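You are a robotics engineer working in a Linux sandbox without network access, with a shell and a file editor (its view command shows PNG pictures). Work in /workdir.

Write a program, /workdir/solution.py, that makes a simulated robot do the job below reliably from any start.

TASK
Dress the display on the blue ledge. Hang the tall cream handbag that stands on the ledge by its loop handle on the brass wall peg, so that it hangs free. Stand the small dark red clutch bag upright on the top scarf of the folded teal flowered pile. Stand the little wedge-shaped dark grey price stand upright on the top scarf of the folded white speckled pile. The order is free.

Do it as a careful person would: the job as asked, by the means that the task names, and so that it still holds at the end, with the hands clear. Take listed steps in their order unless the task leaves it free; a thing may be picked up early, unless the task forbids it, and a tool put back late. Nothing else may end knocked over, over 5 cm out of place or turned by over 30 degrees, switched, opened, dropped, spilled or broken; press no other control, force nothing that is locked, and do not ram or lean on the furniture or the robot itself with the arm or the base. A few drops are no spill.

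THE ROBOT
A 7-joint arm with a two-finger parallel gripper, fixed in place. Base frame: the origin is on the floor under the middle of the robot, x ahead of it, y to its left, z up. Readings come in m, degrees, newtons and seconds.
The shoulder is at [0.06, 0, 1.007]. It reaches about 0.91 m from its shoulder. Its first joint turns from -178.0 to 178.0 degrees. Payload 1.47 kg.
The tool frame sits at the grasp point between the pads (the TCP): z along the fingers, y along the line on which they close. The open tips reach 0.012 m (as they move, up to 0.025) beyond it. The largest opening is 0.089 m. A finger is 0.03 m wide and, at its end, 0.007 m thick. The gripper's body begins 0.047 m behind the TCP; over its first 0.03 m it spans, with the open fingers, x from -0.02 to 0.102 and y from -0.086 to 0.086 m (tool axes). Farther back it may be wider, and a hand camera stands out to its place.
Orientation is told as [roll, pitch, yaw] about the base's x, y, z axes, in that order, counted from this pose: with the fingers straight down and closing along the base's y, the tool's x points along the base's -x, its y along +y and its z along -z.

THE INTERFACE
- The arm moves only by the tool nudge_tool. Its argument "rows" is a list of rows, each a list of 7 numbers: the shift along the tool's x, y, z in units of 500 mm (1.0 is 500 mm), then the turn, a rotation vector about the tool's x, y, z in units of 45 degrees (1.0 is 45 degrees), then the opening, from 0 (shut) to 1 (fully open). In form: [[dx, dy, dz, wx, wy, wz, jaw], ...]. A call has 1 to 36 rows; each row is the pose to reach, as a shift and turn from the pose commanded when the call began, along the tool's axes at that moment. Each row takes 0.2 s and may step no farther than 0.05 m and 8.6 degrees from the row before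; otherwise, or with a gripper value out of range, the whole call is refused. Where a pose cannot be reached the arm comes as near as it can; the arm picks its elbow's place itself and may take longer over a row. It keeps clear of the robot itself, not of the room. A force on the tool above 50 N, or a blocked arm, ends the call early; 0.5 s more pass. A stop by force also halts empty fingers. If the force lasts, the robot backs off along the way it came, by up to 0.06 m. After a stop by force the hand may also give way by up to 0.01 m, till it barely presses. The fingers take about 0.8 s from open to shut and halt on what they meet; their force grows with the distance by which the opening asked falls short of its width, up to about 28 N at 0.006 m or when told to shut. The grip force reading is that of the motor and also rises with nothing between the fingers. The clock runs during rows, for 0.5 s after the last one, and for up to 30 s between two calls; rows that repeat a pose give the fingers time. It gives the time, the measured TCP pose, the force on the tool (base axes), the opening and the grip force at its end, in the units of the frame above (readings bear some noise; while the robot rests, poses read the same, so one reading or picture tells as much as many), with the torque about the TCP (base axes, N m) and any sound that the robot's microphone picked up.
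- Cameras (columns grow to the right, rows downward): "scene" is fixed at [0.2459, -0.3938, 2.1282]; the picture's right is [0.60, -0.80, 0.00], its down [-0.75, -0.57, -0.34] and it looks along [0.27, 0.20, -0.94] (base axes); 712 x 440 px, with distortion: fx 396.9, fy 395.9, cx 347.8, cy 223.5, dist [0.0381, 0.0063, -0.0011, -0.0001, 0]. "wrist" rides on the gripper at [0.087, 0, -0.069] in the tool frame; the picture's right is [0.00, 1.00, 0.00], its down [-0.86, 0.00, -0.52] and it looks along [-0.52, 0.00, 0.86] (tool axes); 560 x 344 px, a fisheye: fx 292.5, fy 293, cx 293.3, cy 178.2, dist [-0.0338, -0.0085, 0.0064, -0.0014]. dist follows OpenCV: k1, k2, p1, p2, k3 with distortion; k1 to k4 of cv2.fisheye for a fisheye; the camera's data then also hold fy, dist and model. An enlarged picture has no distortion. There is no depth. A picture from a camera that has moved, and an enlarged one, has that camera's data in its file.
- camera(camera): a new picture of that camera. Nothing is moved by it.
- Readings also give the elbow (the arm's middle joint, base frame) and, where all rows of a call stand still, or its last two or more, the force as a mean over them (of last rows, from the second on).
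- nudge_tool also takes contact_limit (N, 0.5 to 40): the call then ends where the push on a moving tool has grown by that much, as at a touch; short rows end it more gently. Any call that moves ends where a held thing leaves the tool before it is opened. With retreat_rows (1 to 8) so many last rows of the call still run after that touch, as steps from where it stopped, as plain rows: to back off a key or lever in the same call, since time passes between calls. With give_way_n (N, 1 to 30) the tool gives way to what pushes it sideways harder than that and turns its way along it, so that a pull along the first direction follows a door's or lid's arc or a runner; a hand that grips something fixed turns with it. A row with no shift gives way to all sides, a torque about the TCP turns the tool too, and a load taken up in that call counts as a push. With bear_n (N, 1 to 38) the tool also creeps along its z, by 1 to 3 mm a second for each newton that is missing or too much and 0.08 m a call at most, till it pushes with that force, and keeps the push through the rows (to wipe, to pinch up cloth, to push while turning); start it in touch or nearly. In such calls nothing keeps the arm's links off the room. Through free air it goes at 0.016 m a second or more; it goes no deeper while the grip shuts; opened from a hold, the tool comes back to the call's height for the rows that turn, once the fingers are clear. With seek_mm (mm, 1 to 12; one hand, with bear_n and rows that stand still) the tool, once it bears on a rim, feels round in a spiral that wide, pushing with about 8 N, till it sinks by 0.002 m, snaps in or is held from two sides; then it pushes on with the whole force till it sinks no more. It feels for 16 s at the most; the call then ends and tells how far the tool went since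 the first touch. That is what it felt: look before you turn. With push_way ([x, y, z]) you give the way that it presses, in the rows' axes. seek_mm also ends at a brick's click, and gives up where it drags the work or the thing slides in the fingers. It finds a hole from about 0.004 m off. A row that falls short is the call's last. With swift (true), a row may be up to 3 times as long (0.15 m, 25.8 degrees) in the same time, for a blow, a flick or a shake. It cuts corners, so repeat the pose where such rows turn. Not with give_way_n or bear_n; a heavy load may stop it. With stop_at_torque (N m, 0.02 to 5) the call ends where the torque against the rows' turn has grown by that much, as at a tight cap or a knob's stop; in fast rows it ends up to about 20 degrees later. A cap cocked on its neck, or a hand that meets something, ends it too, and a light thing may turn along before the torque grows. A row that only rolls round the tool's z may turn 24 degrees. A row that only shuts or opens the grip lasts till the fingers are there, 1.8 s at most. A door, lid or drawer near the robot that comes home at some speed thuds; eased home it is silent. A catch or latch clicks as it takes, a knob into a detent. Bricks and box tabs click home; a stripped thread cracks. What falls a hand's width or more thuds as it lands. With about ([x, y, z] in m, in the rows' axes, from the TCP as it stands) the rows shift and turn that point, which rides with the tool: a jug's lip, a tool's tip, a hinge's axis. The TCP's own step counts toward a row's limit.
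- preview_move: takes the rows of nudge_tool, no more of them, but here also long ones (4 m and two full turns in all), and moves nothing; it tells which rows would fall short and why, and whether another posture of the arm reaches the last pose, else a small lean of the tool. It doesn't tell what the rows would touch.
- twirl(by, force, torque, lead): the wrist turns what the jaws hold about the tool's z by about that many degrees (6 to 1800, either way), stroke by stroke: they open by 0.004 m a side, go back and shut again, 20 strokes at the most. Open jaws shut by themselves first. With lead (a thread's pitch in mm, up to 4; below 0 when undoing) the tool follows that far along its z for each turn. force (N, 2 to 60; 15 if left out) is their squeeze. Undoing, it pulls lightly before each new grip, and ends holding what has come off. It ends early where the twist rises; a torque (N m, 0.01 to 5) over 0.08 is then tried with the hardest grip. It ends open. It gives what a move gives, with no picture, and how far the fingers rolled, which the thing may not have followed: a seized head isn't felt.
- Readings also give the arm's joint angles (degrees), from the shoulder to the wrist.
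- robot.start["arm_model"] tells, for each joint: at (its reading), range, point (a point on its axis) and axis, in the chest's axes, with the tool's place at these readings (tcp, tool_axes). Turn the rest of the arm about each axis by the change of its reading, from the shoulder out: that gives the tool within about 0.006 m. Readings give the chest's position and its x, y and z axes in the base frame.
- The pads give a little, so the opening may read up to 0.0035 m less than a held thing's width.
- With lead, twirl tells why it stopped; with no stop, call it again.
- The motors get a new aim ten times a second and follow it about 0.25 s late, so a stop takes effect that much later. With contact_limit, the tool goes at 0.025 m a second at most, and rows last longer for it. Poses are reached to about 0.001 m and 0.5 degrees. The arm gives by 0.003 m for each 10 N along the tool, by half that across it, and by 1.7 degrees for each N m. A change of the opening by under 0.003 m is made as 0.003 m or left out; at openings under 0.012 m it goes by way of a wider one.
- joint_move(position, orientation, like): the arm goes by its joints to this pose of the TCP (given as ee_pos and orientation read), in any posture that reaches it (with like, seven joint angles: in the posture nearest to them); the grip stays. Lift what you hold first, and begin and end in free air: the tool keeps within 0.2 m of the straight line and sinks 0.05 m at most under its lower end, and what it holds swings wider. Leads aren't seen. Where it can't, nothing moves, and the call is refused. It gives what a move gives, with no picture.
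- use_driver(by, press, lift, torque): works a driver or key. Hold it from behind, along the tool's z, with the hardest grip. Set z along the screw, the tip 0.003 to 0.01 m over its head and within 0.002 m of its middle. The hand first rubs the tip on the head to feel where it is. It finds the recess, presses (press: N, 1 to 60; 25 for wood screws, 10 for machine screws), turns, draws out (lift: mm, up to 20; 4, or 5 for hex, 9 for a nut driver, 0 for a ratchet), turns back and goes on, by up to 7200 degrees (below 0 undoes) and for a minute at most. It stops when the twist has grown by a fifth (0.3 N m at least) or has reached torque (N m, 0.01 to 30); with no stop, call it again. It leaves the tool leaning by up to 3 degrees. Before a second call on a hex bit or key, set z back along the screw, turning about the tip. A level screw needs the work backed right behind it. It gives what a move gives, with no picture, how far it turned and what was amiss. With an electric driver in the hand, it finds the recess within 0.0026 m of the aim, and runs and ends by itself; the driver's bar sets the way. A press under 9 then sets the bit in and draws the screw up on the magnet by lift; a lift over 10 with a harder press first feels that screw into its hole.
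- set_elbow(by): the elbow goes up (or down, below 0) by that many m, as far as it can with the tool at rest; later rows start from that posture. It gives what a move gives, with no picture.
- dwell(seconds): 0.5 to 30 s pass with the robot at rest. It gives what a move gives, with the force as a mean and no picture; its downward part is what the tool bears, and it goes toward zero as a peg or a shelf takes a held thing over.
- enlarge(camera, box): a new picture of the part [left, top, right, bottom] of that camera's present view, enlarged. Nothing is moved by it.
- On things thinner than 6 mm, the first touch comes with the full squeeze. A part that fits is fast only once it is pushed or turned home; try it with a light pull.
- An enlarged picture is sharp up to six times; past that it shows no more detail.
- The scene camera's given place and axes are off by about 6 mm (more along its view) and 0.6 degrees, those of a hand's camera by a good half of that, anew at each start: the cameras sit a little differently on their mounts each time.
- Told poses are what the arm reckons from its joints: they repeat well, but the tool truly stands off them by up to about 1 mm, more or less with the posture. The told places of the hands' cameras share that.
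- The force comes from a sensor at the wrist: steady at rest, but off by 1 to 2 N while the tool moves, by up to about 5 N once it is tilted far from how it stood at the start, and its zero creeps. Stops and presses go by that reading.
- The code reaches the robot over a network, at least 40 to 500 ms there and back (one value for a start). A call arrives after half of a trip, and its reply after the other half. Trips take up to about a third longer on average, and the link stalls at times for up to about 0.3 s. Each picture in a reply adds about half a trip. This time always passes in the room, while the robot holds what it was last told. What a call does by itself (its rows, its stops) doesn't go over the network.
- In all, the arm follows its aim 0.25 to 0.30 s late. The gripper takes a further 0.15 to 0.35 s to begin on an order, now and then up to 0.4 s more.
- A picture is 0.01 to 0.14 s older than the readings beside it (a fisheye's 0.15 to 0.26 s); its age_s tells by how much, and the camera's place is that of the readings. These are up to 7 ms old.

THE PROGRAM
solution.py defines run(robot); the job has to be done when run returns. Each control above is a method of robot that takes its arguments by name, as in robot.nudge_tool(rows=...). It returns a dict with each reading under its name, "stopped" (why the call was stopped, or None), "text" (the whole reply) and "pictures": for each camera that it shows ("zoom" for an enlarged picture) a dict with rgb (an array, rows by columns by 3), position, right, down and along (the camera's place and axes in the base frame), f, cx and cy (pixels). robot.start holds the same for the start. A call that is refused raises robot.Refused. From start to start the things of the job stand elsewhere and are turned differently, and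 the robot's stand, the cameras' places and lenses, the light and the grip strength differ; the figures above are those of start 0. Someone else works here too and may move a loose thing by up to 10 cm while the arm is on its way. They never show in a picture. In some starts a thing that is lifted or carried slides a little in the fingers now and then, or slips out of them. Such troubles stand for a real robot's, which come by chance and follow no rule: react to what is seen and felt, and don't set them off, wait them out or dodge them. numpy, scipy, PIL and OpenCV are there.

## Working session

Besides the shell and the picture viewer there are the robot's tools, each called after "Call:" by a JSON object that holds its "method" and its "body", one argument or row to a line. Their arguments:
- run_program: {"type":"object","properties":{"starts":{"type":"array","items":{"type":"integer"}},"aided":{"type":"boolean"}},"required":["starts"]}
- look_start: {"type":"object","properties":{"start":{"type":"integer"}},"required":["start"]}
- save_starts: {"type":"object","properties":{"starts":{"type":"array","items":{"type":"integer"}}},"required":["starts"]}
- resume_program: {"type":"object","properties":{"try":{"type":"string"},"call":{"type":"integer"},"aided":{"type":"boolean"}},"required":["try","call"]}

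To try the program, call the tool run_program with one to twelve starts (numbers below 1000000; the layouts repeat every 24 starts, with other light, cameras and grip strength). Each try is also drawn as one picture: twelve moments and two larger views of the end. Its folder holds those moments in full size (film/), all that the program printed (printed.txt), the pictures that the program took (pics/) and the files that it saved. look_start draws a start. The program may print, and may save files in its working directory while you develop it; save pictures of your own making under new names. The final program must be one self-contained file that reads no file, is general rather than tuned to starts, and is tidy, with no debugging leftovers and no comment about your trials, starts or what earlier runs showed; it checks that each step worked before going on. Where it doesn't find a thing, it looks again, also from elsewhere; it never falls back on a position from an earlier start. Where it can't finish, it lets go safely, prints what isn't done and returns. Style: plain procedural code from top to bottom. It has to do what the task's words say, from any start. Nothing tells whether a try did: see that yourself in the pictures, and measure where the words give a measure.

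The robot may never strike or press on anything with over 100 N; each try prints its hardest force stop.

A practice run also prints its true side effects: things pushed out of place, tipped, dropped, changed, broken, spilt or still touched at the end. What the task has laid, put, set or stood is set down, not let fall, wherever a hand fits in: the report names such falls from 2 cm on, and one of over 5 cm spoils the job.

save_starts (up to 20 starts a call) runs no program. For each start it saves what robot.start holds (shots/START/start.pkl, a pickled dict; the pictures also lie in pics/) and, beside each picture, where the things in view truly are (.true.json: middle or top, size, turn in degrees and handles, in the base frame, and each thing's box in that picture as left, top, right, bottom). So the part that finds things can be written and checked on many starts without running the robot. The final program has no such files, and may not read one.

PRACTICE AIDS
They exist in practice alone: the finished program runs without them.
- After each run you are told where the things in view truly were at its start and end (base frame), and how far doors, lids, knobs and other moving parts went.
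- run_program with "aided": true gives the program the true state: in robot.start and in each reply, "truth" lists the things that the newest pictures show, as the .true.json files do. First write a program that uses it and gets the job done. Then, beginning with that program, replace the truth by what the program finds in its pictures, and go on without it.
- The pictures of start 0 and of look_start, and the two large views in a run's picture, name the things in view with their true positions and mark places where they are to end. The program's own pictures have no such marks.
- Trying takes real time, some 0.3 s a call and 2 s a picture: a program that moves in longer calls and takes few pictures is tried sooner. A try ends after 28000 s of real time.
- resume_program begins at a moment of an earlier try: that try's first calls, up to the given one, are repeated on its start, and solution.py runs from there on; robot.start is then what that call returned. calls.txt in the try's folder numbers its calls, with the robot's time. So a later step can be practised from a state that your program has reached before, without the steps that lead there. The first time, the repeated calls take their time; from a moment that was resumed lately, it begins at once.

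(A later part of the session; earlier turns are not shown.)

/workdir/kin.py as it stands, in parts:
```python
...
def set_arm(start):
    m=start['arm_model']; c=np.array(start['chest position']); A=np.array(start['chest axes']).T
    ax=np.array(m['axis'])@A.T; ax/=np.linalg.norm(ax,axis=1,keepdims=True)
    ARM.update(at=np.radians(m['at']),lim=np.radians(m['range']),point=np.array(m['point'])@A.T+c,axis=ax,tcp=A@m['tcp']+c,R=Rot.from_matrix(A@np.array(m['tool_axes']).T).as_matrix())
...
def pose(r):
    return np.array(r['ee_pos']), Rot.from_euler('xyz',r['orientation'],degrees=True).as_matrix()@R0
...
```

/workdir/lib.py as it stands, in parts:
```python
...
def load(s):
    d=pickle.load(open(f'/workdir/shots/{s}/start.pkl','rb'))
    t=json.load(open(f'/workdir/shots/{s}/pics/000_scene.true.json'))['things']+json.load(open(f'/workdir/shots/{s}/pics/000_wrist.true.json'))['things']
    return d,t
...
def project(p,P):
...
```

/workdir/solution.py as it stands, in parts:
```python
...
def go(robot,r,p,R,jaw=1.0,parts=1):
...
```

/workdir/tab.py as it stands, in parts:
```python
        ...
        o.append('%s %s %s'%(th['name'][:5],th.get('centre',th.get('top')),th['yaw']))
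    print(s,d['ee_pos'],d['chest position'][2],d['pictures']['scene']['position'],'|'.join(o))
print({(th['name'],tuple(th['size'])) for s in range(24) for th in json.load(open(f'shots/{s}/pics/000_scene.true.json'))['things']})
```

View /workdir/v/a.png

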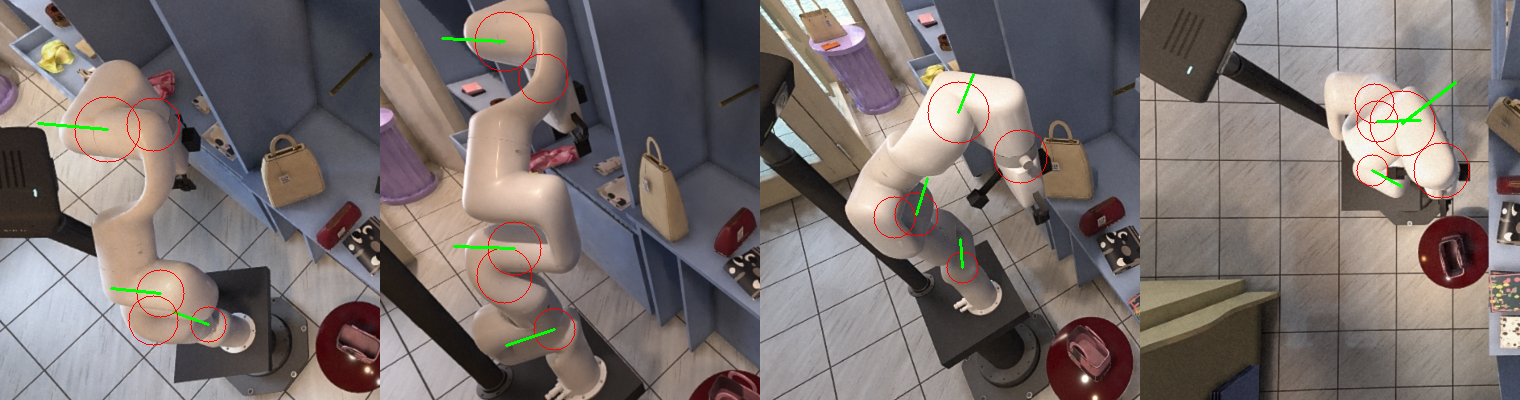

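```bash
cd /workdir && cat >> lib.py <<'E'
def truth_of(t):
    o={}
    for th in t:
        n=th['name']; sz=th['size']
        k={'handbag':'handbag','clutch bag':'clutch','price stand':'stand'}.get(n)
        if n=='folded scarf' and abs(th['centre'][2]-0.905)<0.003 and sz[0]>0.15: k='teal'
        if n=='folded scarf' and abs(th['centre'][2]-0.885)<0.003 and sz[0]<0.15: k='white'
        if k: o[k]=np.array([*th['centre'][:2],th['foot_top_z'][0] if k not in('teal','white') else 0.87,np.radians(th['yaw'])])
    yaw=np.radians(45*round(np.degrees(o['teal'][3]-np.radians(4))/45)); c,s=np.cos(yaw),np.sin(yaw); M=np.array([[c,-s],[s,c]])
    o['ledge']=np.array([*(o['teal'][:2]+M@[0.425-0.511,0.51]),0.87,yaw])
    return o
def place(pose,pts):
    c,s=np.cos(pose[3]),np.sin(pose[3])
    return np.asarray(pts,float)@np.array([[c,s,0],[-s,c,0],[0,0,1]])+pose[:3]
E
python3 - <<'E'
from lib import *
from kin import *
np.set_printoptions(precision=4,suppress=True,linewidth=150)
xs=np.arange(0.55,-0.15,-0.002); ys=np.arange(0.45,-0.9,-0.002)
X,Y=np.meshgrid(xs,ys,indexing='ij')
outs=[]
for z in (0,0.657):
    ims=[]
    for s in range(40):
        d,t=load(s); T=truth_of(t); p=d['pictures']['scene']
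        uv=project(p,place(T['ledge'],np.stack([X,Y,X*0+z],-1))).astype(np.float32)
        ims.append(cv2.remap(p['rgb'],uv[...,0],uv[...,1],cv2.INTER_LINEAR))
    m=np.median(ims,0).astype(np.uint8)[:,:,::-1].copy()
    for x in np.arange(-0.1,0.55,0.1):
        r=int(round((0.55-x)/0.002)); cv2.line(m,(0,r),(12,r),(0,255,0),1); cv2.putText(m,'%.1f'%x,(14,r+4),0,0.35,(0,255,0),1)
    for y in np.arange(-0.8,0.45,0.1):
        c=int(round((0.45-y)/0.002)); cv2.line(m,(c,0),(c,12),(0,255,0),1); cv2.putText(m,'%.1f'%y,(c-10,22),0,0.35,(0,255,0),1)
    outs.append(m)
# fingers in an ideal pinhole picture
tips=[];fs=[]
for s in range(40):
    d,t=load(s); p=d['pictures']['wrist']; tcp,R=pose(d)
    yy,zz=np.meshgrid(np.arange(-0.085,0.085,0.00025),np.arange(0.05,-0.035,-0.00025))
    uv=project(p,tcp+np.stack([yy*0+0.015,yy,zz],-1)@R.T).astype(np.float32)
    fs.append(cv2.remap(p['rgb'],uv[...,0],uv[...,1],cv2.INTER_LINEAR))
    if s<6: print((p['position']-tcp)@R,p['f'],p['cx'],p['cy'])
f=np.mean(fs,0).astype(np.uint8)[:,:,::-1]
g=np.mean([(a.max(2)<55)*255. for a in fs],0).astype(np.uint8)
bot=np.hstack([f,np.dstack([g]*3)]); top=np.hstack(outs); w=min(bot.shape[1],top.shape[1])
cv2.imwrite('v/a.png',np.vstack([top[:,:w],bot[:,:w]]))
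E
```

```text
[ 0.0864 -0.0002 -0.0704] 292.5 293.3 178.2
[ 0.0869  0.0001 -0.0704] 292.5 293.3 178.2
[ 0.087   0.0001 -0.0702] 292.5 293.3 178.2
[ 0.0866  0.0001 -0.07  ] 292.5 293.3 178.2
[ 0.0868 -0.0001 -0.07  ] 292.5 293.3 178.2
[ 0.0867  0.0001 -0.0702] 292.5 293.3 178.2
```

View /workdir/v/a.png

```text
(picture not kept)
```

```bash
mkdir -p /workdir/src && cd /workdir && cat > src/a_model.py <<'E'
"""Dress the display: hang the handbag on the peg, stand the clutch bag and the price stand on their piles.

A thing's pose is (x, y, z, yaw): the middle of its foot in the base frame. A hand pose is
(x, y, z, heading, lean, tilt): the fingers lean from straight down toward the heading, the camera
rides on their upper side, and tilt takes their closing line out of level. Units are m, rad and N.
"""
import cv2
import numpy as np
from scipy.ndimage import map_coordinates
from scipy.optimize import minimize
from scipy.spatial.transform import Rotation

DEG = np.pi / 180
FULL_OPENING = 0.089
LEDGE_HEIGHT = 0.87
PEG_RADIUS = 0.007
PEG_LENGTH = 0.17
HANDLE_TOP = 0.355
HANDLE_STRAP = 0.012
PILE_HEIGHT = {"teal": 0.04, "white": 0.02}

# Solid parts as boxes (x0, x1, y0, y1, z0, z1) in each thing's own frame. The ledge's frame lies on its
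# front edge with x toward the back wall; the peg's frame lies at its tip with x along it.
BOXES = {
    "ledge": [(0, 0.43, -0.74, 0.9, -0.5, 0), (0.425, 0.6, -1.3, 0.9, -0.5, 1.2), (0.04, 0.43, 0.232, 0.27, 0, 1.2),
              (0.105, 0.43, -1.3, -0.245, 0.625, 1.2), (0.03, 0.2, -0.36, -0.19, 0, 0.02)],
    "rack": [(-0.04, 0.04, -0.04, 0.04, 0, 0.012), (-0.01, 0.02, -0.01, 0.01, 0, 0.257),
             (-0.145, 0, -0.021, 0.021, 0.082, 0.257)],
    "peg": [(0, PEG_LENGTH, -PEG_RADIUS, PEG_RADIUS, -PEG_RADIUS, PEG_RADIUS)],
    "teal": [(-0.088, 0.088, -0.068, 0.068, 0, 0.04)],
    "white": [(-0.066, 0.066, -0.056, 0.056, 0, 0.02)],
    "handbag": [(-0.095, 0.095, -0.038, 0.038, 0, 0.19), (-0.08, 0.08, -0.024, 0.024, 0.19, 0.27),
                (-0.037, 0.037, -0.004, 0.004, 0.27, HANDLE_TOP)],
    "clutch": [(-0.086, 0.086, -0.033, 0.033, 0, 0.055), (-0.073, 0.073, -0.023, 0.023, 0.055, 0.1)],
    "stand": [(-0.033, 0.033, -0.03, 0.03, 0, 0.012), (-0.033, 0.033, -0.016, 0.016, 0.012, 0.032)],
    "robot": [(-0.15, -0.07, 0.14, 0.22, 0.7, 1.5), (-0.25, 0.03, 0.05, 0.31, 1.5, 1.8), (-0.2, 0.2, -0.2, 0.2, 0, 0.76)],
}

# Balls round the arm's links: (joint that carries it, x, y, z from the shoulder with all joints at zero, radius).
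ARM_BALLS = np.array([
    (1, 0, 0.075, 0.08, 0.055), (1, 0, 0.03, 0.15, 0.06), (2, 0.01, 0, 0.22, 0.055), (2, 0.053, 0.01, 0.293, 0.06),
    (3, 0.053, -0.07, 0.293, 0.055), (3, 0, -0.07, 0.35, 0.055), (3, -0.025, -0.01, 0.405, 0.055),
    (4, -0.025, 0, 0.465, 0.048), (4, -0.025, -0.03, 0.525, 0.045), (4, -0.025, -0.06, 0.58, 0.04),
    (4, -0.025, -0.055, 0.635, 0.048), (5, -0.025, 0.02, 0.635, 0.052), (5, -0.06, 0.01, 0.64, 0.05),
    (5, -0.101, 0, 0.635, 0.05), (5, -0.101, 0, 0.685, 0.046)])

# Balls round the gripper's body and its camera in the tool frame: (x, y, z, radius).
HAND_BALLS = np.array([
    (0, 0, -0.16, 0.052), (0, 0.014, -0.115, 0.037), (0, -0.014, -0.115, 0.037), (0, 0.024, -0.068, 0.029),
    (0, -0.024, -0.068, 0.029), (0.058, 0, -0.112, 0.016), (0.094, 0, -0.08, 0.024)])

state = {}


# ---------------------------------------------------------------- geometry and kinematics

def spin(axis, angle):
    """Rotation matrices about one unit axis for an array of angles."""
    k = np.array([[0, -axis[2], axis[1]], [axis[2], 0, -axis[0]], [-axis[1], axis[0], 0]], float)
    angle = np.asarray(angle, float)[..., None, None]
    return np.eye(3) + np.sin(angle) * k + (1 - np.cos(angle)) * (k @ k)


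def wrap(angle, period=2 * np.pi):
    return (angle + period / 2) % period - period / 2


def to_base(pose, points):
    return np.asarray(points, float) @ spin((0, 0, 1), pose[3]).T + pose[:3]


def to_local(pose, points):
    return (np.asarray(points, float) - pose[:3]) @ spin((0, 0, 1), pose[3])


def hand_axes(hand):
    hand = np.asarray(hand)
    return spin((0, 0, 1), hand[..., 3]) @ spin((1, 0, 0), hand[..., 5]) @ spin((0, -1, 0), hand[..., 4]) * [1, -1, -1]


def tool_frame(reading):
    axes = Rotation.from_euler("xyz", reading["orientation"], degrees=True).as_matrix() * [-1, 1, -1]
    return np.array(reading["ee_pos"], float), axes


def hand_now():
    place, axes = tool_frame(state["now"])
    heading, tilt, pitch = Rotation.from_matrix(axes * [1, -1, -1]).as_euler("ZXY")
    ahead = state["things"]["ledge"][3]
    return np.array([*place, ahead + wrap(heading - ahead), -pitch, tilt])


def joints_now():
    return np.array(state["now"]["joint angles"], float) * DEG


def shifted(hand, along=0.0, up=0.0):
    """The hand pose moved along the fingers and upward."""
    hand = np.array(hand, float)
    hand[..., :3] += along * hand_axes(hand)[..., 2] + [0, 0, up]
    return hand


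def forward(q):
    """For rows of joint angles: each link's rotation and shift, the TCP and the tool's axes."""
    arm = state["arm"]
    turn, shift = np.eye(3)[None], np.zeros((1, 3))
    turns, shifts = [], []
    for j in range(7):
        pivot = turn @ arm["points"][j] + shift
        turn = turn @ spin(arm["axes"][j], q[:, j])
        shift = pivot - turn @ arm["points"][j]
        turns.append(turn)
        shifts.append(shift)
    return np.stack(turns, 1), np.stack(shifts, 1), turn @ arm["tcp"] + shift, turn @ arm["tool"]


def joint_lines(turns, shifts):
    arm = state["arm"]
    return (turns @ arm["points"][:, :, None])[..., 0] + shifts, (turns @ arm["axes"][:, :, None])[..., 0]


def learn_arm(start):
    """Keep the arm's model in the base frame, with all joints at zero."""
    model, origin, chest = start["arm_model"], np.array(start["chest position"]), np.array(start["chest axes"])
    axes = np.array(model["axis"]) @ chest
    state["arm"] = {"points": np.array(model["point"]) @ chest + origin, "tcp": np.array(model["tcp"]) @ chest + origin,
                    "axes": axes / np.linalg.norm(axes, axis=1, keepdims=True),
                    "tool": Rotation.from_matrix((np.array(model["tool_axes"]) @ chest).T).as_matrix()}
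    turns, shifts, tcp, tool = forward(-DEG * np.array([model["at"]]))
    points, axes = joint_lines(turns, shifts)
    limits = np.array(model["range"]) * DEG
    limits[3], limits[5] = (23 * DEG, 160 * DEG), (-70 * DEG, 160 * DEG)  # stretched out, or folded onto itself
    state["arm"] = {"points": points[0], "axes": axes[0], "tcp": tcp[0], "tool": tool[0], "limits": limits}


def follow(q, hands, rounds=2):
    """Joint angles along paths of hand poses (paths, steps, 6), by least joint motion, and how far each step misses."""
    axes = hand_axes(hands)
    q = np.broadcast_to(q, (len(hands), 7))
    track, misses = [], []
    for k in range(hands.shape[1]):
        for _ in range(rounds):
            turns, shifts, tcp, tool = forward(q)
            points, lines = joint_lines(turns, shifts)
            turn = axes[:, k] @ tool.transpose(0, 2, 1)
            error = np.c_[hands[:, k, :3] - tcp, 0.15 * (turn[:, [2, 0, 1], [1, 2, 0]] - turn[:, [1, 2, 0], [2, 0, 1]])]
            rates = np.concatenate([np.cross(lines, tcp[:, None] - points), 0.3 * lines], 2)
            step = (rates @ np.linalg.solve(rates.transpose(0, 2, 1) @ rates + 3e-5 * np.eye(6), error[..., None]))[..., 0]
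            q = q + step / np.maximum(1, np.abs(step).max(1, keepdims=True) / 0.4)
        track.append(q)
        misses.append(np.linalg.norm(error, axis=1))
    return np.stack(track, 1), np.stack(misses, 1)


# ---------------------------------------------------------------- clearance and routes

def tip_reach(opening):
    """How far the finger tips stand beyond the TCP: they swing on cranks."""
    return np.sqrt(0.055 ** 2 - (opening / 2 - 0.009) ** 2) - 0.03


def tool_balls(opening, load=None):
    """Balls (x, y, z, radius, wanted clearance) in the tool frame round the hand and a load (name, its pose, hand pose)."""
    y, z = opening / 2, tip_reach(opening)
    finger = [(x, y + 0.004, z - 0.005, 0.005, 0.008) for x in (-0.01, 0.01)]
    finger += [(x, y + 0.008, z - 0.022, 0.009, 0.008) for x in (-0.007, 0.007)]
    finger += [(0, y + 0.008, z - 0.042, 0.015, 0.01), (0, 0.04 + 0.75 * y, -0.062, 0.018, 0.012)]
    balls = [np.c_[HAND_BALLS, np.full(len(HAND_BALLS), 0.016)], finger, np.array(finger) * [1, -1, 1, 1, 1]]
    if load:
        name, pose, hand = load
        for box in np.reshape(BOXES[name], (-1, 3, 2)):
            counts = np.ceil((box[:, 1] - box[:, 0]) / 0.045).astype(int) + 1
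            grid = np.stack(np.meshgrid(*[np.linspace(*side, n) for side, n in zip(box, counts)]), -1).reshape(-1, 3)
            rim = grid[((grid == box[:, 0]) | (grid == box[:, 1])).sum(1) >= 2]
            balls.append(np.c_[(to_base(pose, rim) - hand[:3]) @ hand_axes(hand), np.tile((0, 0.02), (len(rim), 1))])
    return np.vstack(balls)


def room_left(q, balls, things):
    """For rows of joint angles: the least clearance as a share of the wanted one, the joints' limits included."""
    arm = state["arm"]
    turns, shifts, tcp, tool = forward(q)
    link = ARM_BALLS[:, 0].astype(int)
    on_arm = (turns[:, link] @ (ARM_BALLS[:, 1:4] + arm["points"][0])[:, :, None])[..., 0] + shifts[:, link]
    centres = np.concatenate([on_arm, balls[:, :3] @ tool.transpose(0, 2, 1) + tcp[:, None]], 1)
    x, y, z = np.ascontiguousarray(centres.transpose(2, 0, 1), np.float32)
    nearest = np.full(x.shape, 1, np.float32)
    for name, pose in things.items():
        cos, sin, dx, dy = float(np.cos(pose[3])), float(np.sin(pose[3])), x - float(pose[0]), y - float(pose[1])
        local = (cos * dx + sin * dy, cos * dy - sin * dx, z - float(pose[2]))
        for box in BOXES[name]:
            a, b, c = [np.abs(v - (lo + hi) / 2) - (hi - lo) / 2 for v, lo, hi in zip(local, box[::2], box[1::2])]
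            outside = np.sqrt(np.maximum(a, 0) ** 2 + np.maximum(b, 0) ** 2 + np.maximum(c, 0) ** 2)
            np.minimum(nearest, outside + np.minimum(np.maximum(np.maximum(a, b), c), 0), out=nearest)
    radius, wanted = np.r_[ARM_BALLS[:, 4], balls[:, 3]], np.r_[np.full(len(link), 0.03), balls[:, 4]]
    slack = np.minimum(q - arm["limits"][:, 0], arm["limits"][:, 1] - q).min(1) / (22 * DEG)
    return np.minimum(((nearest - radius) / wanted).min(1), slack)


def judge(q, hands, balls, things):
    """Cost of each path of hand poses, whether it is clear and in reach, and the joint angles at its end."""
    track, misses = follow(q, hands)
    room = room_left(track.reshape(-1, 7), balls, things).reshape(misses.shape)
    room = np.minimum(room, 1.5 - misses / 0.006)
    tight = np.maximum(1.2 - room, 0)
    cost = 2 * (tight ** 2).mean(1) + tight.max(1) + 0.1 * np.linalg.norm(np.diff(track, axis=1), axis=2).sum(1)
    clear = room.min(1) > 0.3
    return cost + 5 * ~clear, clear, track[:, -1]


def line(a, b, steps):
    a, b = np.broadcast_arrays(np.atleast_2d(a), np.atleast_2d(b))
    return a[:, None] + (b - a)[:, None] * np.linspace(0, 1, steps)[:, None]


def without(things, *names):
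    return {name: pose for name, pose in things.items() if name not in names}


def route(q, a, b, balls, things, load=None):
    """A clear curved path from hand pose a to b and the joint angles at its end, or None.

    A load stays upright, low and over the ledge as far as the room allows."""
    span = max(np.linalg.norm(b[:3] - a[:3]), 0.25 * np.abs(b[3:] - a[3:]).max())
    steps = int(np.clip(span / 0.02, 12, 28))

    def bent(bends, count):
        waves = np.sin(np.pi * np.outer(np.linspace(0, 1, count), np.arange(1, 5)))
        return line(a, b, count) + waves @ bends

    def rate(paths):
        cost, clear, ends = judge(q, paths, balls, things)
        cost = cost + np.linalg.norm(np.diff(paths[..., :3], axis=1), axis=2).sum(1)
        if load:
            foot = to_local(things["ledge"], paths[..., :3] + load[1][:3] - load[2][:3])
            cost = cost + 6 * foot[..., 2].mean(1) + 25 * np.maximum(0.06 - foot[..., 0], 0).mean(1)
        return cost, clear, ends

    rng = np.random.default_rng(state.setdefault("routes", 0))
    state["routes"] += 1
    spread = np.outer([1, 0.5, 0.3, 0.15], [0.07, 0.07, 0.04 if load else 0.07, 0.5, 0 if load else 0.25, 0])
    spread = spread * np.clip(span / 0.3, 0.4, 1)
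    elite = np.zeros((1, 4, 6))
    for generation in range(12):
        cost, clear, ends = rate(bent(elite[:1], 3 * steps))
        if clear[0] and (generation >= (6 if load else 3) or cost[0] < 0.6 + 1.5 * span):
            return bent(elite[:1], 3 * steps)[0], ends[0]
        bends = np.concatenate([elite, elite.mean(0) + spread * rng.standard_normal((80, 4, 6))])
        elite = bends[np.argsort(rate(bent(bends, steps))[0])[:10]]
        spread = 0.4 * spread + 0.6 * elite.std(0)
    return None

E
cat > src/b_plan.py <<'E'

# ---------------------------------------------------------------- grasps and goals

APPROACH_OPENING = {"stand": FULL_OPENING, "clutch": FULL_OPENING, "handbag": 0.055}
GRIP_WIDTH = {"stand": 0.066, "clutch": 0.05, "handbag": 0.004}
SUPPORT = {"stand": "white", "clutch": "teal", "handbag": "peg"}
LIFT = 0.022
PEG_ENTRY = 0.03
PEG_DEPTH = 0.065
THREAD_DROP = 0.042


def grasp_pose(name, pose, turn, lean):
    """The hand pose that takes a thing, heading by turn off the thing's own x."""
    sin, cos, reach = np.sin(lean), np.cos(lean), tip_reach(GRIP_WIDTH[name])
    if name == "stand":  # by its two triangular ends, the tips just clear of what it stands on
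        ahead, up = (0.01 - reach) * sin, 0.0045 + 0.015 * abs(sin) + reach * cos
    elif name == "clutch":  # by its flanks, as deep as the palm allows, the tips' lower edge over its middle
        ahead, up = 0.015 * cos * min(1, lean / (20 * DEG)) - reach * sin, 0.108 - 0.04 * cos + 0.022 * abs(sin)
    else:  # by the crown of its handle, flat between the pads
        ahead, up = -0.006 * sin, HANDLE_TOP - 0.004 + 0.006 * cos
    heading = state["things"]["ledge"][3] + wrap(pose[3] + turn - state["things"]["ledge"][3])
    return np.array([pose[0] + ahead * np.cos(heading), pose[1] + ahead * np.sin(heading), pose[2] + up, heading, lean, 0])


def grasp_choices(name):
    """Rows of (turn, lean, way back along the fingers, way up, cost)."""
    if name == "stand":
        return np.array([(side + off * DEG, lean * DEG, back, up, abs(off) / 15 + abs(lean - 30) / 100)
                         for side in (-np.pi / 2, np.pi / 2) for off in (0, -9, 9, -17, 17)
                         for lean in (15, 22, 30, 38, 46, 54) for back, up in ((0.06, 0.02), (0.01, 0.07))])
    if name == "clutch":
        return np.array([(side + off * DEG, lean * DEG, back, up, abs(off) / 10 + lean / 40)
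                         for side in (0, np.pi) for off in (0, -12, 12) for lean in (0, 7, 14, 21, 28, 36)
                         for back, up in ((0.05, 0.05), (0, 0.09))])
    return np.array([(side + off * DEG, lean * DEG, back, up, abs(off) / 20 + abs(lean - 85) / 100 + 2 * up)
                     for side in (0, np.pi) for off in (0, -15, 15, -28, 28) for lean in (65, 75, 85, 95)
                     for back, up in ((0.08, 0.015), (0.05, 0.045), (0.02, 0.06))])


def goal_choices(name):
    """Rows of (the thing's pose at its goal, the hand's heading, cost)."""
    support = state["things"][SUPPORT[name]]
    if name == "handbag":
        place = to_base(support, [PEG_DEPTH, 0, PEG_RADIUS + HANDLE_STRAP - HANDLE_TOP])
        turns = [(90 - off, (off / 30) ** 2) for off in (12, 18, 24, 30, 36, 42)]
    else:
        place = to_base(support, [0, 0, PILE_HEIGHT[SUPPORT[name]]])
        turns = ([(turn, abs(turn) / 25) for turn in (0, -10, -20, -30)] + [(-90, 3)] if name == "clutch" else
                 [(turn, abs(turn + 50) / 200) for turn in (-20, -35, -50, -65, -80)])
    square = np.pi / 2 if name == "stand" else 0
    return np.array([(*place, support[3] + turn * DEG + square, support[3] + turn * DEG, cost) for turn, cost in turns])


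def set_down_poses(name, goal, lean):
    """Hand poses before, over and at a goal, and after letting go."""
    at = grasp_pose(name, goal, goal[4] - goal[3], lean)
    if name != "handbag":
        return np.array([shifted(at, up=LIFT), shifted(at, up=LIFT), at, shifted(at, -0.04, 0.06)])
    over = shifted(at, up=THREAD_DROP - HANDLE_STRAP - PEG_RADIUS)
    before = over - np.r_[spin((0, 0, 1), state["things"]["peg"][3]) @ [PEG_DEPTH + PEG_ENTRY, 0, 0], 0, 0, 0]
    return np.array([before, over, at, shifted(at, -0.09, 0.03)])


def home_pose():
    """A hand pose in the free air before the ledge, and three postures for it: elbow up, to the left, to the right."""
    heading = state["things"]["ledge"][3] - 25 * DEG
    hand = np.array([*(state["arm"]["points"][0] + [0.33 * np.cos(heading), 0.33 * np.sin(heading), 0.3]), heading, 30 * DEG, 0])
    seeds = DEG * np.array([(0, -30, 0, 95, 0, 85, 0), (-45, -45, 30, 95, 20, 85, 0), (45, -45, -30, 95, -20, 85, 0)])
    seeds[:, 0] += heading
    return hand, follow(seeds, np.tile(hand, (3, 4, 1)), 4)[0][:, -1]


def plan(name, postures, hand):
    """The best way to take a thing and bring it to its goal, from a hand pose in one of some postures, or None."""
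    things, pose = state["things"], state["things"][name]
    others, opening = without(things, name), APPROACH_OPENING[name]
    choices, goals = np.repeat(grasp_choices(name), len(postures), 0), goal_choices(name)
    posture = np.arange(len(choices)) % len(postures)
    grasps = np.array([grasp_pose(name, pose, *choice[:2]) for choice in choices])
    befores = np.array([shifted(grasp, -choice[2], choice[3]) for grasp, choice in zip(grasps, choices)])
    q = follow(postures[posture], line(hand, befores, 16))[0][:, -1]
    costs, clear, q = judge(q, line(befores, grasps, 5), tool_balls(opening), others)
    costs += choices[:, 4] + 0.2 * (posture > 0)
    options = []
    for i in [i for i in np.argsort(costs) if clear[i]][:40]:
        poses = np.array([set_down_poses(name, goal, grasps[i, 4]) for goal in goals])
        q_goal = follow(q[i], line(grasps[i], poses[:, 0], 16))[0][:, -1]
        ending = np.concatenate([line(poses[:, k], poses[:, k + 1], 4) for k in range(3)], 1)
        cost, fits, _ = judge(q_goal, ending, tool_balls(min(GRIP_WIDTH[name] + 0.03, FULL_OPENING)), others)
        options += [(costs[i] + cost[k] + goals[k, 5], i, k) for k in np.flatnonzero(fits)]
    tried = set()
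    for cost, i, k in sorted(options):
        if (posture[i], choices[i, 0]) in tried or len(tried) == 4:
            continue
        tried.add((posture[i], choices[i, 0]))
        there = route(postures[posture[i]], hand, befores[i], tool_balls(opening), things)
        if there is None:
            continue
        _, fits, q_grasp = judge(there[1], line(befores[i], grasps[i], 5), tool_balls(opening), others)
        load = (name, held_pose(name, pose, choices[i, 0]), grasps[i])
        if fits[0] and carry_route(name, q_grasp[0], shifted(grasps[i], up=LIFT), load, goals[k]):
            return {"posture": posture[i], "path": there[0], "choice": choices[i], "goal": goals[k], "cost": cost}
    return None


def held_pose(name, pose, turn):
    """A thing's pose once the closing fingers have turned it square to themselves."""
    square = np.pi / 2 if name == "stand" else 0
    return pose + [0, 0, 0, wrap(turn - square, np.pi)]


def carry_route(name, q, hand, load, goal):
    return route(q, hand, set_down_poses(name, goal, hand[4])[0], tool_balls(GRIP_WIDTH[name], load),
                 without(state["things"], name), load)

E
cat > tplan.py <<'E'
import sys,time,pickle
import lib
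exec(open('src/a_model.py').read()+open('src/b_plan.py').read())
np.set_printoptions(precision=3,suppress=True,linewidth=150)
def setup(s):
    d,t=lib.load(s); T=lib.truth_of(t); state.clear(); learn_arm(d); state['now']=d
    L=T['ledge']; T['peg']=np.r_[to_base(L,[0.255,0,0.408]),L[3]]; T['rack']=np.r_[to_base(L,[0.26,-0.44,0]),L[3]]; T['robot']=np.zeros(4)
    state['things']=T
if __name__=='__main__':
  for s in map(int,sys.argv[1:]):
    setup(s); h,Q=home_pose(); todo=['stand','clutch','handbag']; out=[]
    t0=time.time()
    while todo:
        for n in todo:
            p=plan(n,Q,h)
            if p: break
            out.append(n+' NO')
        else: break
        todo.remove(n); state['things'][n]=p['goal'][:4]; c=p['choice']
        out.append('%s p%d turn%d lean%d up%.2f goal%d c%.1f'%(n,p['posture'],round(c[0]/DEG),round(c[1]/DEG),c[3],round((p['goal'][4]-state['things']['ledge'][3])/DEG),p['cost']))
    print(s,'%.0fs'%(time.time()-t0),' | '.join(out),flush=True)
E
export OMP_NUM_THREADS=1 OPENBLAS_NUM_THREADS=1; (python3 tplan.py $(seq 0 11) > v/p1.txt 2>&1 &  python3 tplan.py $(seq 12 23) > v/p2.txt 2>&1; wait); cat v/p1.txt v/p2.txt
```

```text
0 3s stand p0 turn-90 lean30 up0.07 goal-52 c0.1 | clutch p0 turn0 lean14 up0.09 goal4 c0.4 | handbag NO
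1 2s stand p0 turn-90 lean30 up0.02 goal-52 c0.1 | clutch p0 turn12 lean28 up0.09 goal4 c3.3 | handbag NO
2 5s stand p0 turn-90 lean22 up0.07 goal-52 c0.1 | clutch NO | handbag NO
3 3s stand p0 turn90 lean30 up0.07 goal-52 c0.1 | clutch p0 turn0 lean14 up0.09 goal4 c0.4 | handbag NO
4 5s stand p0 turn90 lean30 up0.07 goal-52 c0.1 | clutch NO | handbag NO
5 3s stand p0 turn-90 lean22 up0.02 goal-52 c0.1 | clutch p0 turn0 lean14 up0.09 goal4 c0.4 | handbag NO
6 3s stand p0 turn-90 lean30 up0.07 goal-52 c0.1 | clutch p0 turn180 lean14 up0.09 goal4 c0.5 | handbag NO
7 3s stand p0 turn90 lean30 up0.07 goal-52 c0.1 | clutch p0 turn0 lean14 up0.09 goal4 c0.4 | handbag NO
8 9s stand NO | clutch p0 turn0 lean7 up0.09 goal4 c0.6 | stand NO | handbag NO
9 3s stand p0 turn-81 lean30 up0.02 goal-52 c0.7 | clutch p0 turn0 lean14 up0.09 goal4 c0.4 | handbag NO
10 3s stand p0 turn-90 lean30 up0.02 goal-52 c0.1 | clutch p0 turn0 lean28 up0.05 goal4 c1.4 | handbag NO
11 3s stand p0 turn-90 lean30 up0.07 goal-52 c0.6 | clutch p0 turn0 lean21 up0.09 goal4 c0.7 | handbag NO
12 3s stand p0 turn90 lean15 up0.02 goal-52 c0.2 | clutch p0 turn180 lean14 up0.09 goal4 c0.4 | handbag NO
13 3s stand p0 turn-90 lean30 up0.02 goal-52 c0.1 | clutch p0 turn0 lean14 up0.09 goal4 c0.9 | handbag NO
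14 3s stand p0 turn90 lean30 up0.02 goal-37 c0.1 | clutch p0 turn0 lean7 up0.09 goal4 c0.6 | handbag NO
15 5s stand p0 turn-90 lean30 up0.02 goal-52 c0.1 | clutch NO | handbag NO
16 2s stand p0 turn90 lean30 up0.02 goal-52 c0.1 | clutch NO | handbag NO
17 6s stand p0 turn90 lean38 up0.02 goal-52 c0.3 | clutch NO | handbag NO
18 3s stand p0 turn-90 lean22 up0.02 goal-52 c0.3 | clutch p0 turn0 lean14 up0.09 goal4 c0.4 | handbag NO
19 3s stand p0 turn107 lean30 up0.07 goal-52 c1.5 | clutch p0 turn0 lean14 up0.09 goal4 c0.4 | handbag NO
20 4s stand NO | clutch p0 turn0 lean36 up0.05 goal4 c1.7 | stand p0 turn90 lean30 up0.07 goal-52 c0.3 | handbag NO
21 3s stand p0 turn-90 lean30 up0.07 goal-52 c0.1 | clutch p0 turn180 lean14 up0.09 goal4 c0.4 | handbag NO
22 3s stand p0 turn-90 lean15 up0.07 goal-52 c0.4 | clutch p0 turn0 lean28 up0.09 goal4 c1.3 | handbag NO
23 3s stand p0 turn90 lean15 up0.02 goal-52 c0.2 | clutch p0 turn0 lean7 up0.09 goal4 c0.7 | handbag NO
```

```bash
cd /workdir && python3 - <<'E'
import re
s=open('src/b_plan.py').read()
s=s.replace('''    over = shifted(at, up=THREAD_DROP - HANDLE_STRAP - PEG_RADIUS)
''','''    over = shifted(at, up=THREAD_DROP - HANDLE_STRAP - PEG_RADIUS)
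    at = shifted(at, up=0.018)  # the fingers reach below the strap and meet the peg first
''')
s=s.replace("shifted(at, -0.09, 0.03)","shifted(at, -0.08, 0.02)")
open('src/b_plan.py','w').write(s)
s=open('tplan.py').read()
s=s.replace("if __name__","""def why(q,hands,balls,things):
    track,miss=follow(q,hands[None]); Q=track[0]; out=[]
    for n,p in things.items():
        full=BOXES[n]
        for bi,b in enumerate(full):
            BOXES[n]=[b]; lim=state['arm']['limits']; state['arm']['limits']=np.array([[-99,99]]*7)
            r=room_left(Q,balls,{n:p}); 
            if r.min()<0.6:
                k=r.argmin(); ra=room_left(Q[k:k+1],balls[:0],{n:p})[0]
                j=np.argmin([room_left(Q[k:k+1],balls[j:j+1],{n:p})[0] for j in range(len(balls))])
                out.append('%s%d %.2f@%d %s'%(n,bi,r.min(),k,'arm' if ra<=r.min()+1e-6 else 'ball%d'%j))
            state['arm']['limits']=lim
        BOXES[n]=full
    return out,'miss %.4f'%miss.max(),np.round(Q[-1]/DEG).tolist()
def diag(name,n=8):
    h,Q=home_pose(); things=state['things']; pose=things[name]; ch=grasp_choices(name); others=without(things,name)
    G=np.array([grasp_pose(name,pose,*c[:2]) for c in ch]); B=np.array([shifted(g,-c[2],c[3]) for g,c in zip(G,ch)])
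    q=follow(Q[0],line(h,B,16))[0][:,-1]; balls=tool_balls(APPROACH_OPENING[name])
    cost,clear,qe=judge(q,line(B,G,5),balls,others)
    for i in np.argsort(cost)[:n]:
        print(' pick',np.round(ch[i,:2]/DEG),ch[i,3],'%.2f'%cost[i],*why(q[i],line(B[i],G[i],5)[0],balls,others))
if __name__""")
open('tplan.py','w').write(s)
E
export OMP_NUM_THREADS=1 OPENBLAS_NUM_THREADS=1; (python3 tplan.py $(seq 0 11) > v/p1.txt 2>&1 &  python3 tplan.py $(seq 12 23) > v/p2.txt 2>&1; wait); cat v/p1.txt v/p2.txt | sed 's/stand p[^|]*|//'; python3 - <<'E'
from tplan import *
for s,n in ((2,'clutch'),(4,'clutch'),(15,'clutch'),(16,'clutch'),(17,'clutch'),(8,'stand')):
    setup(s); print(s,n); diag(n,2)
E
```

```text
0 5s  clutch p0 turn0 lean14 up0.09 goal4 c0.4 | handbag NO
1 3s  clutch p0 turn12 lean28 up0.09 goal4 c3.3 | handbag p2 turn0 lean75 up0.06 goal66 c1.8
2 10s  clutch NO | handbag p1 turn152 lean95 up0.06 goal72 c3.1 | clutch NO
3 4s  clutch p0 turn0 lean14 up0.09 goal4 c0.4 | handbag p2 turn0 lean85 up0.06 goal66 c2.0
4 7s  clutch NO | handbag p2 turn180 lean75 up0.06 goal66 c1.9 | clutch p0 turn0 lean14 up0.09 goal4 c0.4
5 5s  clutch p0 turn0 lean14 up0.09 goal4 c0.4 | handbag NO
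6 4s  clutch p0 turn180 lean14 up0.09 goal4 c0.5 | handbag p2 turn0 lean75 up0.06 goal60 c3.0
7 3s  clutch p0 turn0 lean14 up0.09 goal4 c0.4 | handbag p2 turn165 lean95 up0.04 goal72 c1.9
8 14s stand NO | clutch p0 turn0 lean7 up0.09 goal4 c0.6 | stand NO | handbag p2 turn-15 lean75 up0.06 goal66 c3.0 | stand NO
9 3s  clutch p0 turn0 lean14 up0.09 goal4 c0.4 | handbag p2 turn180 lean95 up0.01 goal72 c1.2
10 3s  clutch p0 turn0 lean28 up0.05 goal4 c1.4 | handbag p2 turn180 lean95 up0.06 goal72 c1.2
11 3s  clutch p0 turn0 lean21 up0.09 goal4 c0.7 | handbag p2 turn0 lean95 up0.04 goal66 c1.4
12 3s  clutch p0 turn180 lean14 up0.09 goal4 c0.4 | handbag p2 turn180 lean95 up0.04 goal72 c1.1
13 3s  clutch p0 turn0 lean14 up0.09 goal4 c0.9 | handbag p2 turn180 lean85 up0.01 goal66 c1.3
14 4s  clutch p0 turn0 lean7 up0.09 goal4 c0.6 | handbag p2 turn-15 lean95 up0.01 goal78 c1.6
15 8s  clutch NO | handbag p2 turn180 lean95 up0.04 goal66 c1.7 | clutch NO
16 4s  clutch NO | handbag p2 turn0 lean75 up0.06 goal54 c3.9 | clutch p0 turn0 lean21 up0.09 goal4 c0.7
17 10s  clutch NO | handbag p2 turn165 lean95 up0.01 goal72 c1.9 | clutch NO
18 3s  clutch p0 turn0 lean14 up0.09 goal4 c0.4 | handbag p2 turn0 lean85 up0.01 goal66 c1.4
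19 3s  clutch p0 turn0 lean14 up0.09 goal4 c0.4 | handbag p2 turn180 lean75 up0.04 goal54 c2.7
20 4s stand NO | clutch p0 turn0 lean36 up0.05 goal4 c1.7 |  handbag p2 turn0 lean95 up0.04 goal60 c1.9
21 3s  clutch p0 turn180 lean14 up0.09 goal4 c0.4 | handbag p2 turn180 lean85 up0.06 goal66 c1.6
22 3s  clutch p0 turn0 lean28 up0.09 goal4 c1.3 | handbag p2 turn180 lean95 up0.04 goal72 c1.1
23 4s  clutch p0 turn0 lean7 up0.09 goal4 c0.7 | handbag p2 turn15 lean75 up0.01 goal66 c2.6
2 clutch
 pick [12.  0.] 0.09 0.03 [] miss 0.0007 [31.0, 3.0, 6.0, 119.0, -0.0, 59.0, -17.0]
 pick [0. 0.] 0.09 0.03 [] miss 0.0007 [29.0, 3.0, 9.0, 119.0, -1.0, 59.0, -5.0]
4 clutch
 pick [12. 36.] 0.09 1.29 ['handbag0 0.54@4 ball18'] miss 0.0024 [6.0, -14.0, -11.0, 147.0, 31.0, 14.0, -45.0]
 pick [12. 36.] 0.05 1.34 ['handbag0 0.54@4 ball18'] miss 0.0029 [8.0, -14.0, -13.0, 147.0, 30.0, 14.0, -44.0]
15 clutch
 pick [ 0. 21.] 0.09 0.03 [] miss 0.0007 [-13.0, 12.0, 9.0, 112.0, 4.0, 35.0, -15.0]
 pick [12. 21.] 0.09 0.03 [] miss 0.0007 [-10.0, 13.0, 5.0, 111.0, 13.0, 38.0, -34.0]
16 clutch
 pick [180.  36.] 0.09 14.10 ['handbag0 -0.90@2 ball12', 'handbag1 0.21@1 ball12'] miss 0.0113 [-39.0, 50.0, 52.0, 60.0, -35.0, 121.0, 185.0]
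 pick [168.  14.] 0.05 14.14 ['handbag0 -0.75@4 ball12'] miss 0.0012 [9.0, 19.0, -29.0, 97.0, 7.0, 80.0, -190.0]
17 clutch
 pick [192.   0.] 0.09 0.03 [] miss 0.0007 [-20.0, 5.0, 12.0, 116.0, -1.0, 59.0, 10.0]
 pick [180.   0.] 0.09 0.03 [] miss 0.0007 [-23.0, 5.0, 15.0, 116.0, -2.0, 59.0, 22.0]
8 stand
 pick [-73.  15.] 0.02 0.02 [] miss 0.0005 [-20.0, 17.0, -1.0, 112.0, 5.0, 36.0, -16.0]
 pick [-81.  15.] 0.02 0.02 [] miss 0.0004 [-22.0, 17.0, 2.0, 112.0, 0.0, 36.0, -4.0]
```

```bash
cd /workdir && cat > src/c_move.py <<'E'

# ---------------------------------------------------------------- moving

def command(control, **arguments):
    state["now"] = getattr(state["robot"], control)(**arguments)
    return state["now"]


def travel(path, opening, pace=1.0, **options):
    """Run from where the hand is along hand poses, easing in and out. Tells whether it got to the end."""
    path = np.vstack([hand_now(), path])
    steps = np.diff(path, axis=0)
    effort = np.maximum(np.linalg.norm(steps[:, :3], axis=1) / 0.044, np.abs(steps[:, 3:]).sum(1) / (7.5 * DEG)) / pace
    effort = np.r_[0, np.cumsum(effort + 1e-6)]
    share = np.linspace(0, 1, int(1.5 * effort[-1]) + 2)[1:]
    hands = np.transpose([np.interp(share ** 2 * (3 - 2 * share) * effort[-1], effort, column) for column in path.T])
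    for part in np.array_split(hands, (len(hands) + 35) // 36):
        place, axes = tool_frame(state["now"])
        turns = Rotation.from_matrix(axes.T @ hand_axes(part)).as_rotvec() / (45 * DEG)
        rows = np.c_[(part[:, :3] - place) @ axes / 0.5, turns, np.full(len(part), opening / FULL_OPENING)]
        if command("nudge_tool", rows=rows.tolist(), **options)["stopped"]:
            return False
        if np.linalg.norm(hand_now()[:3] - part[-1, :3]) > 0.008:
            return False
    return True


def set_jaws(opening):
    command("nudge_tool", rows=[[0, 0, 0, 0, 0, 0, opening / FULL_OPENING]] * 2)


def take_posture(hand, q):
    orientation = Rotation.from_matrix(hand_axes(hand) * [-1, 1, -1]).as_euler("xyz", degrees=True)
    command("joint_move", position=hand[:3].tolist(), orientation=orientation.tolist(), like=(q / DEG).tolist())

E
cat > src/x_try.py <<'E'
def truth_of(t):
    o={}
    for th in t:
        n=th['name']; sz=th['size']
        k={'handbag':'handbag','clutch bag':'clutch','price stand':'stand'}.get(n)
        if n=='folded scarf' and abs(th['centre'][2]-0.905)<0.003 and sz[0]>0.15: k='teal'
        if n=='folded scarf' and abs(th['centre'][2]-0.885)<0.003 and sz[0]<0.15: k='white'
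        if k: o[k]=np.array([*th['centre'][:2],th['foot_top_z'][0] if k not in('teal','white') else 0.87,np.radians(th['yaw'])])
    return o
def show(tag,name=None,pic=False):
    r=state['now']; t=''
    if pic:
        z=state['robot'].camera(camera='wrist'); tr=z['truth']; tr=tr['things'] if isinstance(tr,dict) else tr
        t=[(a['centre'],a['yaw'],a['tilt']) for a in tr if a['name']=={'stand':'price stand','clutch':'clutch bag'}.get(name,name)]
    print(tag,r['clock'],r['ee_pos'],'F',r['ft_force'],'M',r['moment'],r['opening'],r['grasp_force'],r['stopped'],t,[l for l in r['text'].split('\n') if 'sound' in l or 'hear' in l])
def run(robot):
    state.clear(); state.update(robot=robot,now=robot.start); learn_arm(robot.start)
    tr=robot.start['truth']; T=truth_of(tr['things'] if isinstance(tr,dict) else tr)
    yaw=np.radians(45*round(np.degrees(T['teal'][3]-np.radians(4))/45))
    L=T['ledge']=np.r_[to_base(np.r_[T['teal'][:3],yaw],[0.425-0.511,0.51,0]),yaw]
    T['peg']=np.r_[to_base(L,[0.255,0,0.408]),L[3]]; T['rack']=np.r_[to_base(L,[0.26,-0.44,0]),L[3]]; T['robot']=np.zeros(4)
    state['things']=T; h,Q=home_pose()
    for name in ('stand','clutch','handbag'):
        p=plan(name,Q,h)
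        if not p: print(name,'no plan'); continue
        print(name,np.round(p['choice'][:2]/DEG),p['posture'])
        take_posture(h,Q[p['posture']]); op=APPROACH_OPENING[name]
        travel(p['path'],op); show('before',name,True)
        g=grasp_pose(name,T[name],*p['choice'][:2])
        travel([g],op,contact_limit=6); show('at',name,True)
        set_jaws(0); show('closed',name,True)
        travel([shifted(g,up=LIFT)],0,0.3); show('lifted',name,True)
        load=(name,held_pose(name,T[name],p['choice'][0]),g)
        c=carry_route(name,joints_now(),hand_now(),load,p['goal'])
        travel(c[0],0,0.5); show('carried',name,True); robot.camera(camera='scene')
        P=set_down_poses(name,p['goal'],g[4])
        travel([P[1]],0,0.3,contact_limit=4); show('over',name,True)
        travel([shifted(P[2],up=-0.025)],0,0.3,contact_limit=4); show('down',name,True)
        w=min(state['now']['opening']+0.03,FULL_OPENING)
        set_jaws(w); show('open',name,True)
        travel([P[3]],w,0.5); show('away',name,True)
        T[name]=p['goal'][:4]
        b=route(joints_now(),hand_now(),h,tool_balls(w),T)
        if b is None: print('no way home'); return
        travel(b[0],w); show('home',name,True)
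E
cat src/a_model.py src/b_plan.py src/c_move.py src/x_try.py > solution.py
```

```text
(no output)
```

Call:
{"method": "run_program", "body": {
  "starts": [3],
  "aided": true
}}

```text
start 3: the program crashed; ended at 1 s after 1 calls; force stops 0; side effects: none; picture: runs/006_start3/film.png
truly, at the start (base frame, m): handbag middle [0.495, 0.131, 1.048], turned 60.0 degrees; brass scarf peg top [0.76, 0.05, 1.28], turned 0.0 degrees; price stand middle [0.773, -0.208, 0.886], turned -112.0 degrees; folded scarf middle [0.53, -0.605, 0.885], turned -2.0 degrees; clutch bag middle [0.603, -0.096, 0.92], turned -8.0 degrees; folded scarf middle [0.511, -0.46, 0.905], turned 4.0 degrees
truly, at the end (base frame, m): handbag middle [0.495, 0.131, 1.048], turned 60.0 degrees; brass scarf peg top [0.76, 0.05, 1.28], turned 0.0 degrees; price stand middle [0.773, -0.208, 0.886], turned -112.0 degrees; folded scarf middle [0.53, -0.605, 0.885], turned -2.0 degrees; clutch bag middle [0.603, -0.096, 0.92], turned -8.0 degrees; folded scarf middle [0.511, -0.46, 0.905], turned 4.0 degrees
stand [90. 30.] 0
Traceback (most recent call last):
  File "solution.py", line 432, in run
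    take_posture(h,Q[p['posture']]); op=APPROACH_OPENING[name]
    ~~~~~~~~~~~~^^^^^^^^^^^^^^^^^^^
  File "solution.py", line 404, in take_posture
    command("joint_move", position=hand[:3].tolist(), orientation=orientation.tolist(), like=(q / DEG).tolist())
    ~~~~~~~^^^^^^^^^^^^^^^^^^^^^^^^^^^^^^^^^^^^^^^^^^^^^^^^^^^^^^^^^^^^^^^^^^^^^^^^^^^^^^^^^^^^^^^^^^^^^^^^^^^^^
  File "solution.py", line 375, in command
    state["now"] = getattr(state["robot"], control)(**arguments)
                   ~~~~~~~~~~~~~~~~~~~~~~~~~~~~~~~~^^^^^^^^^^^^^
Refused: it found no way there; nothing moved
```

```bash
cd /workdir; cat runs/*_start3/printed.txt
```

```text
stand [90. 30.] 0
Traceback (most recent call last):
  File "solution.py", line 432, in run
    take_posture(h,Q[p['posture']]); op=APPROACH_OPENING[name]
    ~~~~~~~~~~~~^^^^^^^^^^^^^^^^^^^
  File "solution.py", line 404, in take_posture
    command("joint_move", position=hand[:3].tolist(), orientation=orientation.tolist(), like=(q / DEG).tolist())
    ~~~~~~~^^^^^^^^^^^^^^^^^^^^^^^^^^^^^^^^^^^^^^^^^^^^^^^^^^^^^^^^^^^^^^^^^^^^^^^^^^^^^^^^^^^^^^^^^^^^^^^^^^^^^
  File "solution.py", line 375, in command
    state["now"] = getattr(state["robot"], control)(**arguments)
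                   ~~~~~~~~~~~~~~~~~~~~~~~~~~~~~~~~^^^^^^^^^^^^^
Refused: it found no way there; nothing moved
```

```bash
cd /workdir && cat > src/x_jm.py <<'E'
def run(robot):
    np.set_printoptions(precision=2,suppress=True,linewidth=150)
    state.clear(); state.update(robot=robot,now=robot.start); learn_arm(robot.start)
    state['things']={'ledge':np.array([0.425,0.05,0.87,0])}
    h,Q=home_pose(); print(h,Q/DEG,joints_now()/DEG)
    def jm(tag,hand,q):
        try:
            take_posture(hand,q); print(tag,'ok',q/DEG,state['now']['joint angles'],state['now']['clock'])
        except robot.Refused as e: print(tag,'refused',q/DEG,e)
    jm('direct',h,Q[0])
    a=hand_now(); a[3]=h[3]
    q=joints_now().copy(); q[6]=0
    q=follow(q,np.tile(a,(1,6,1)),4)[0][0,-1]
    jm('roll',a,q)
    jm('direct2',h,Q[0])
    travel([h],FULL_OPENING); print('nudged',state['now']['joint angles'],state['now']['stopped'])
    for k in (0,1,0,2,0): jm('p%d'%k,h,Q[k])
    for r,z,lean in ((0.38,0.3,30),(0.38,0.3,45),(0.42,0.3,45),(0.42,0.33,60),(0.30,0.3,10)):
        b=np.array([0.06+r*np.cos(h[3]),r*np.sin(h[3]),1.007+z,h[3],lean*DEG,0])
        q=follow(Q[0],line(h,b,8),4)[0][0,-1]
        jm(str((r,z,lean)),b,q)
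E
cat src/a_model.py src/b_plan.py src/c_move.py src/x_jm.py > solution.py
```

```text
(no output)
```

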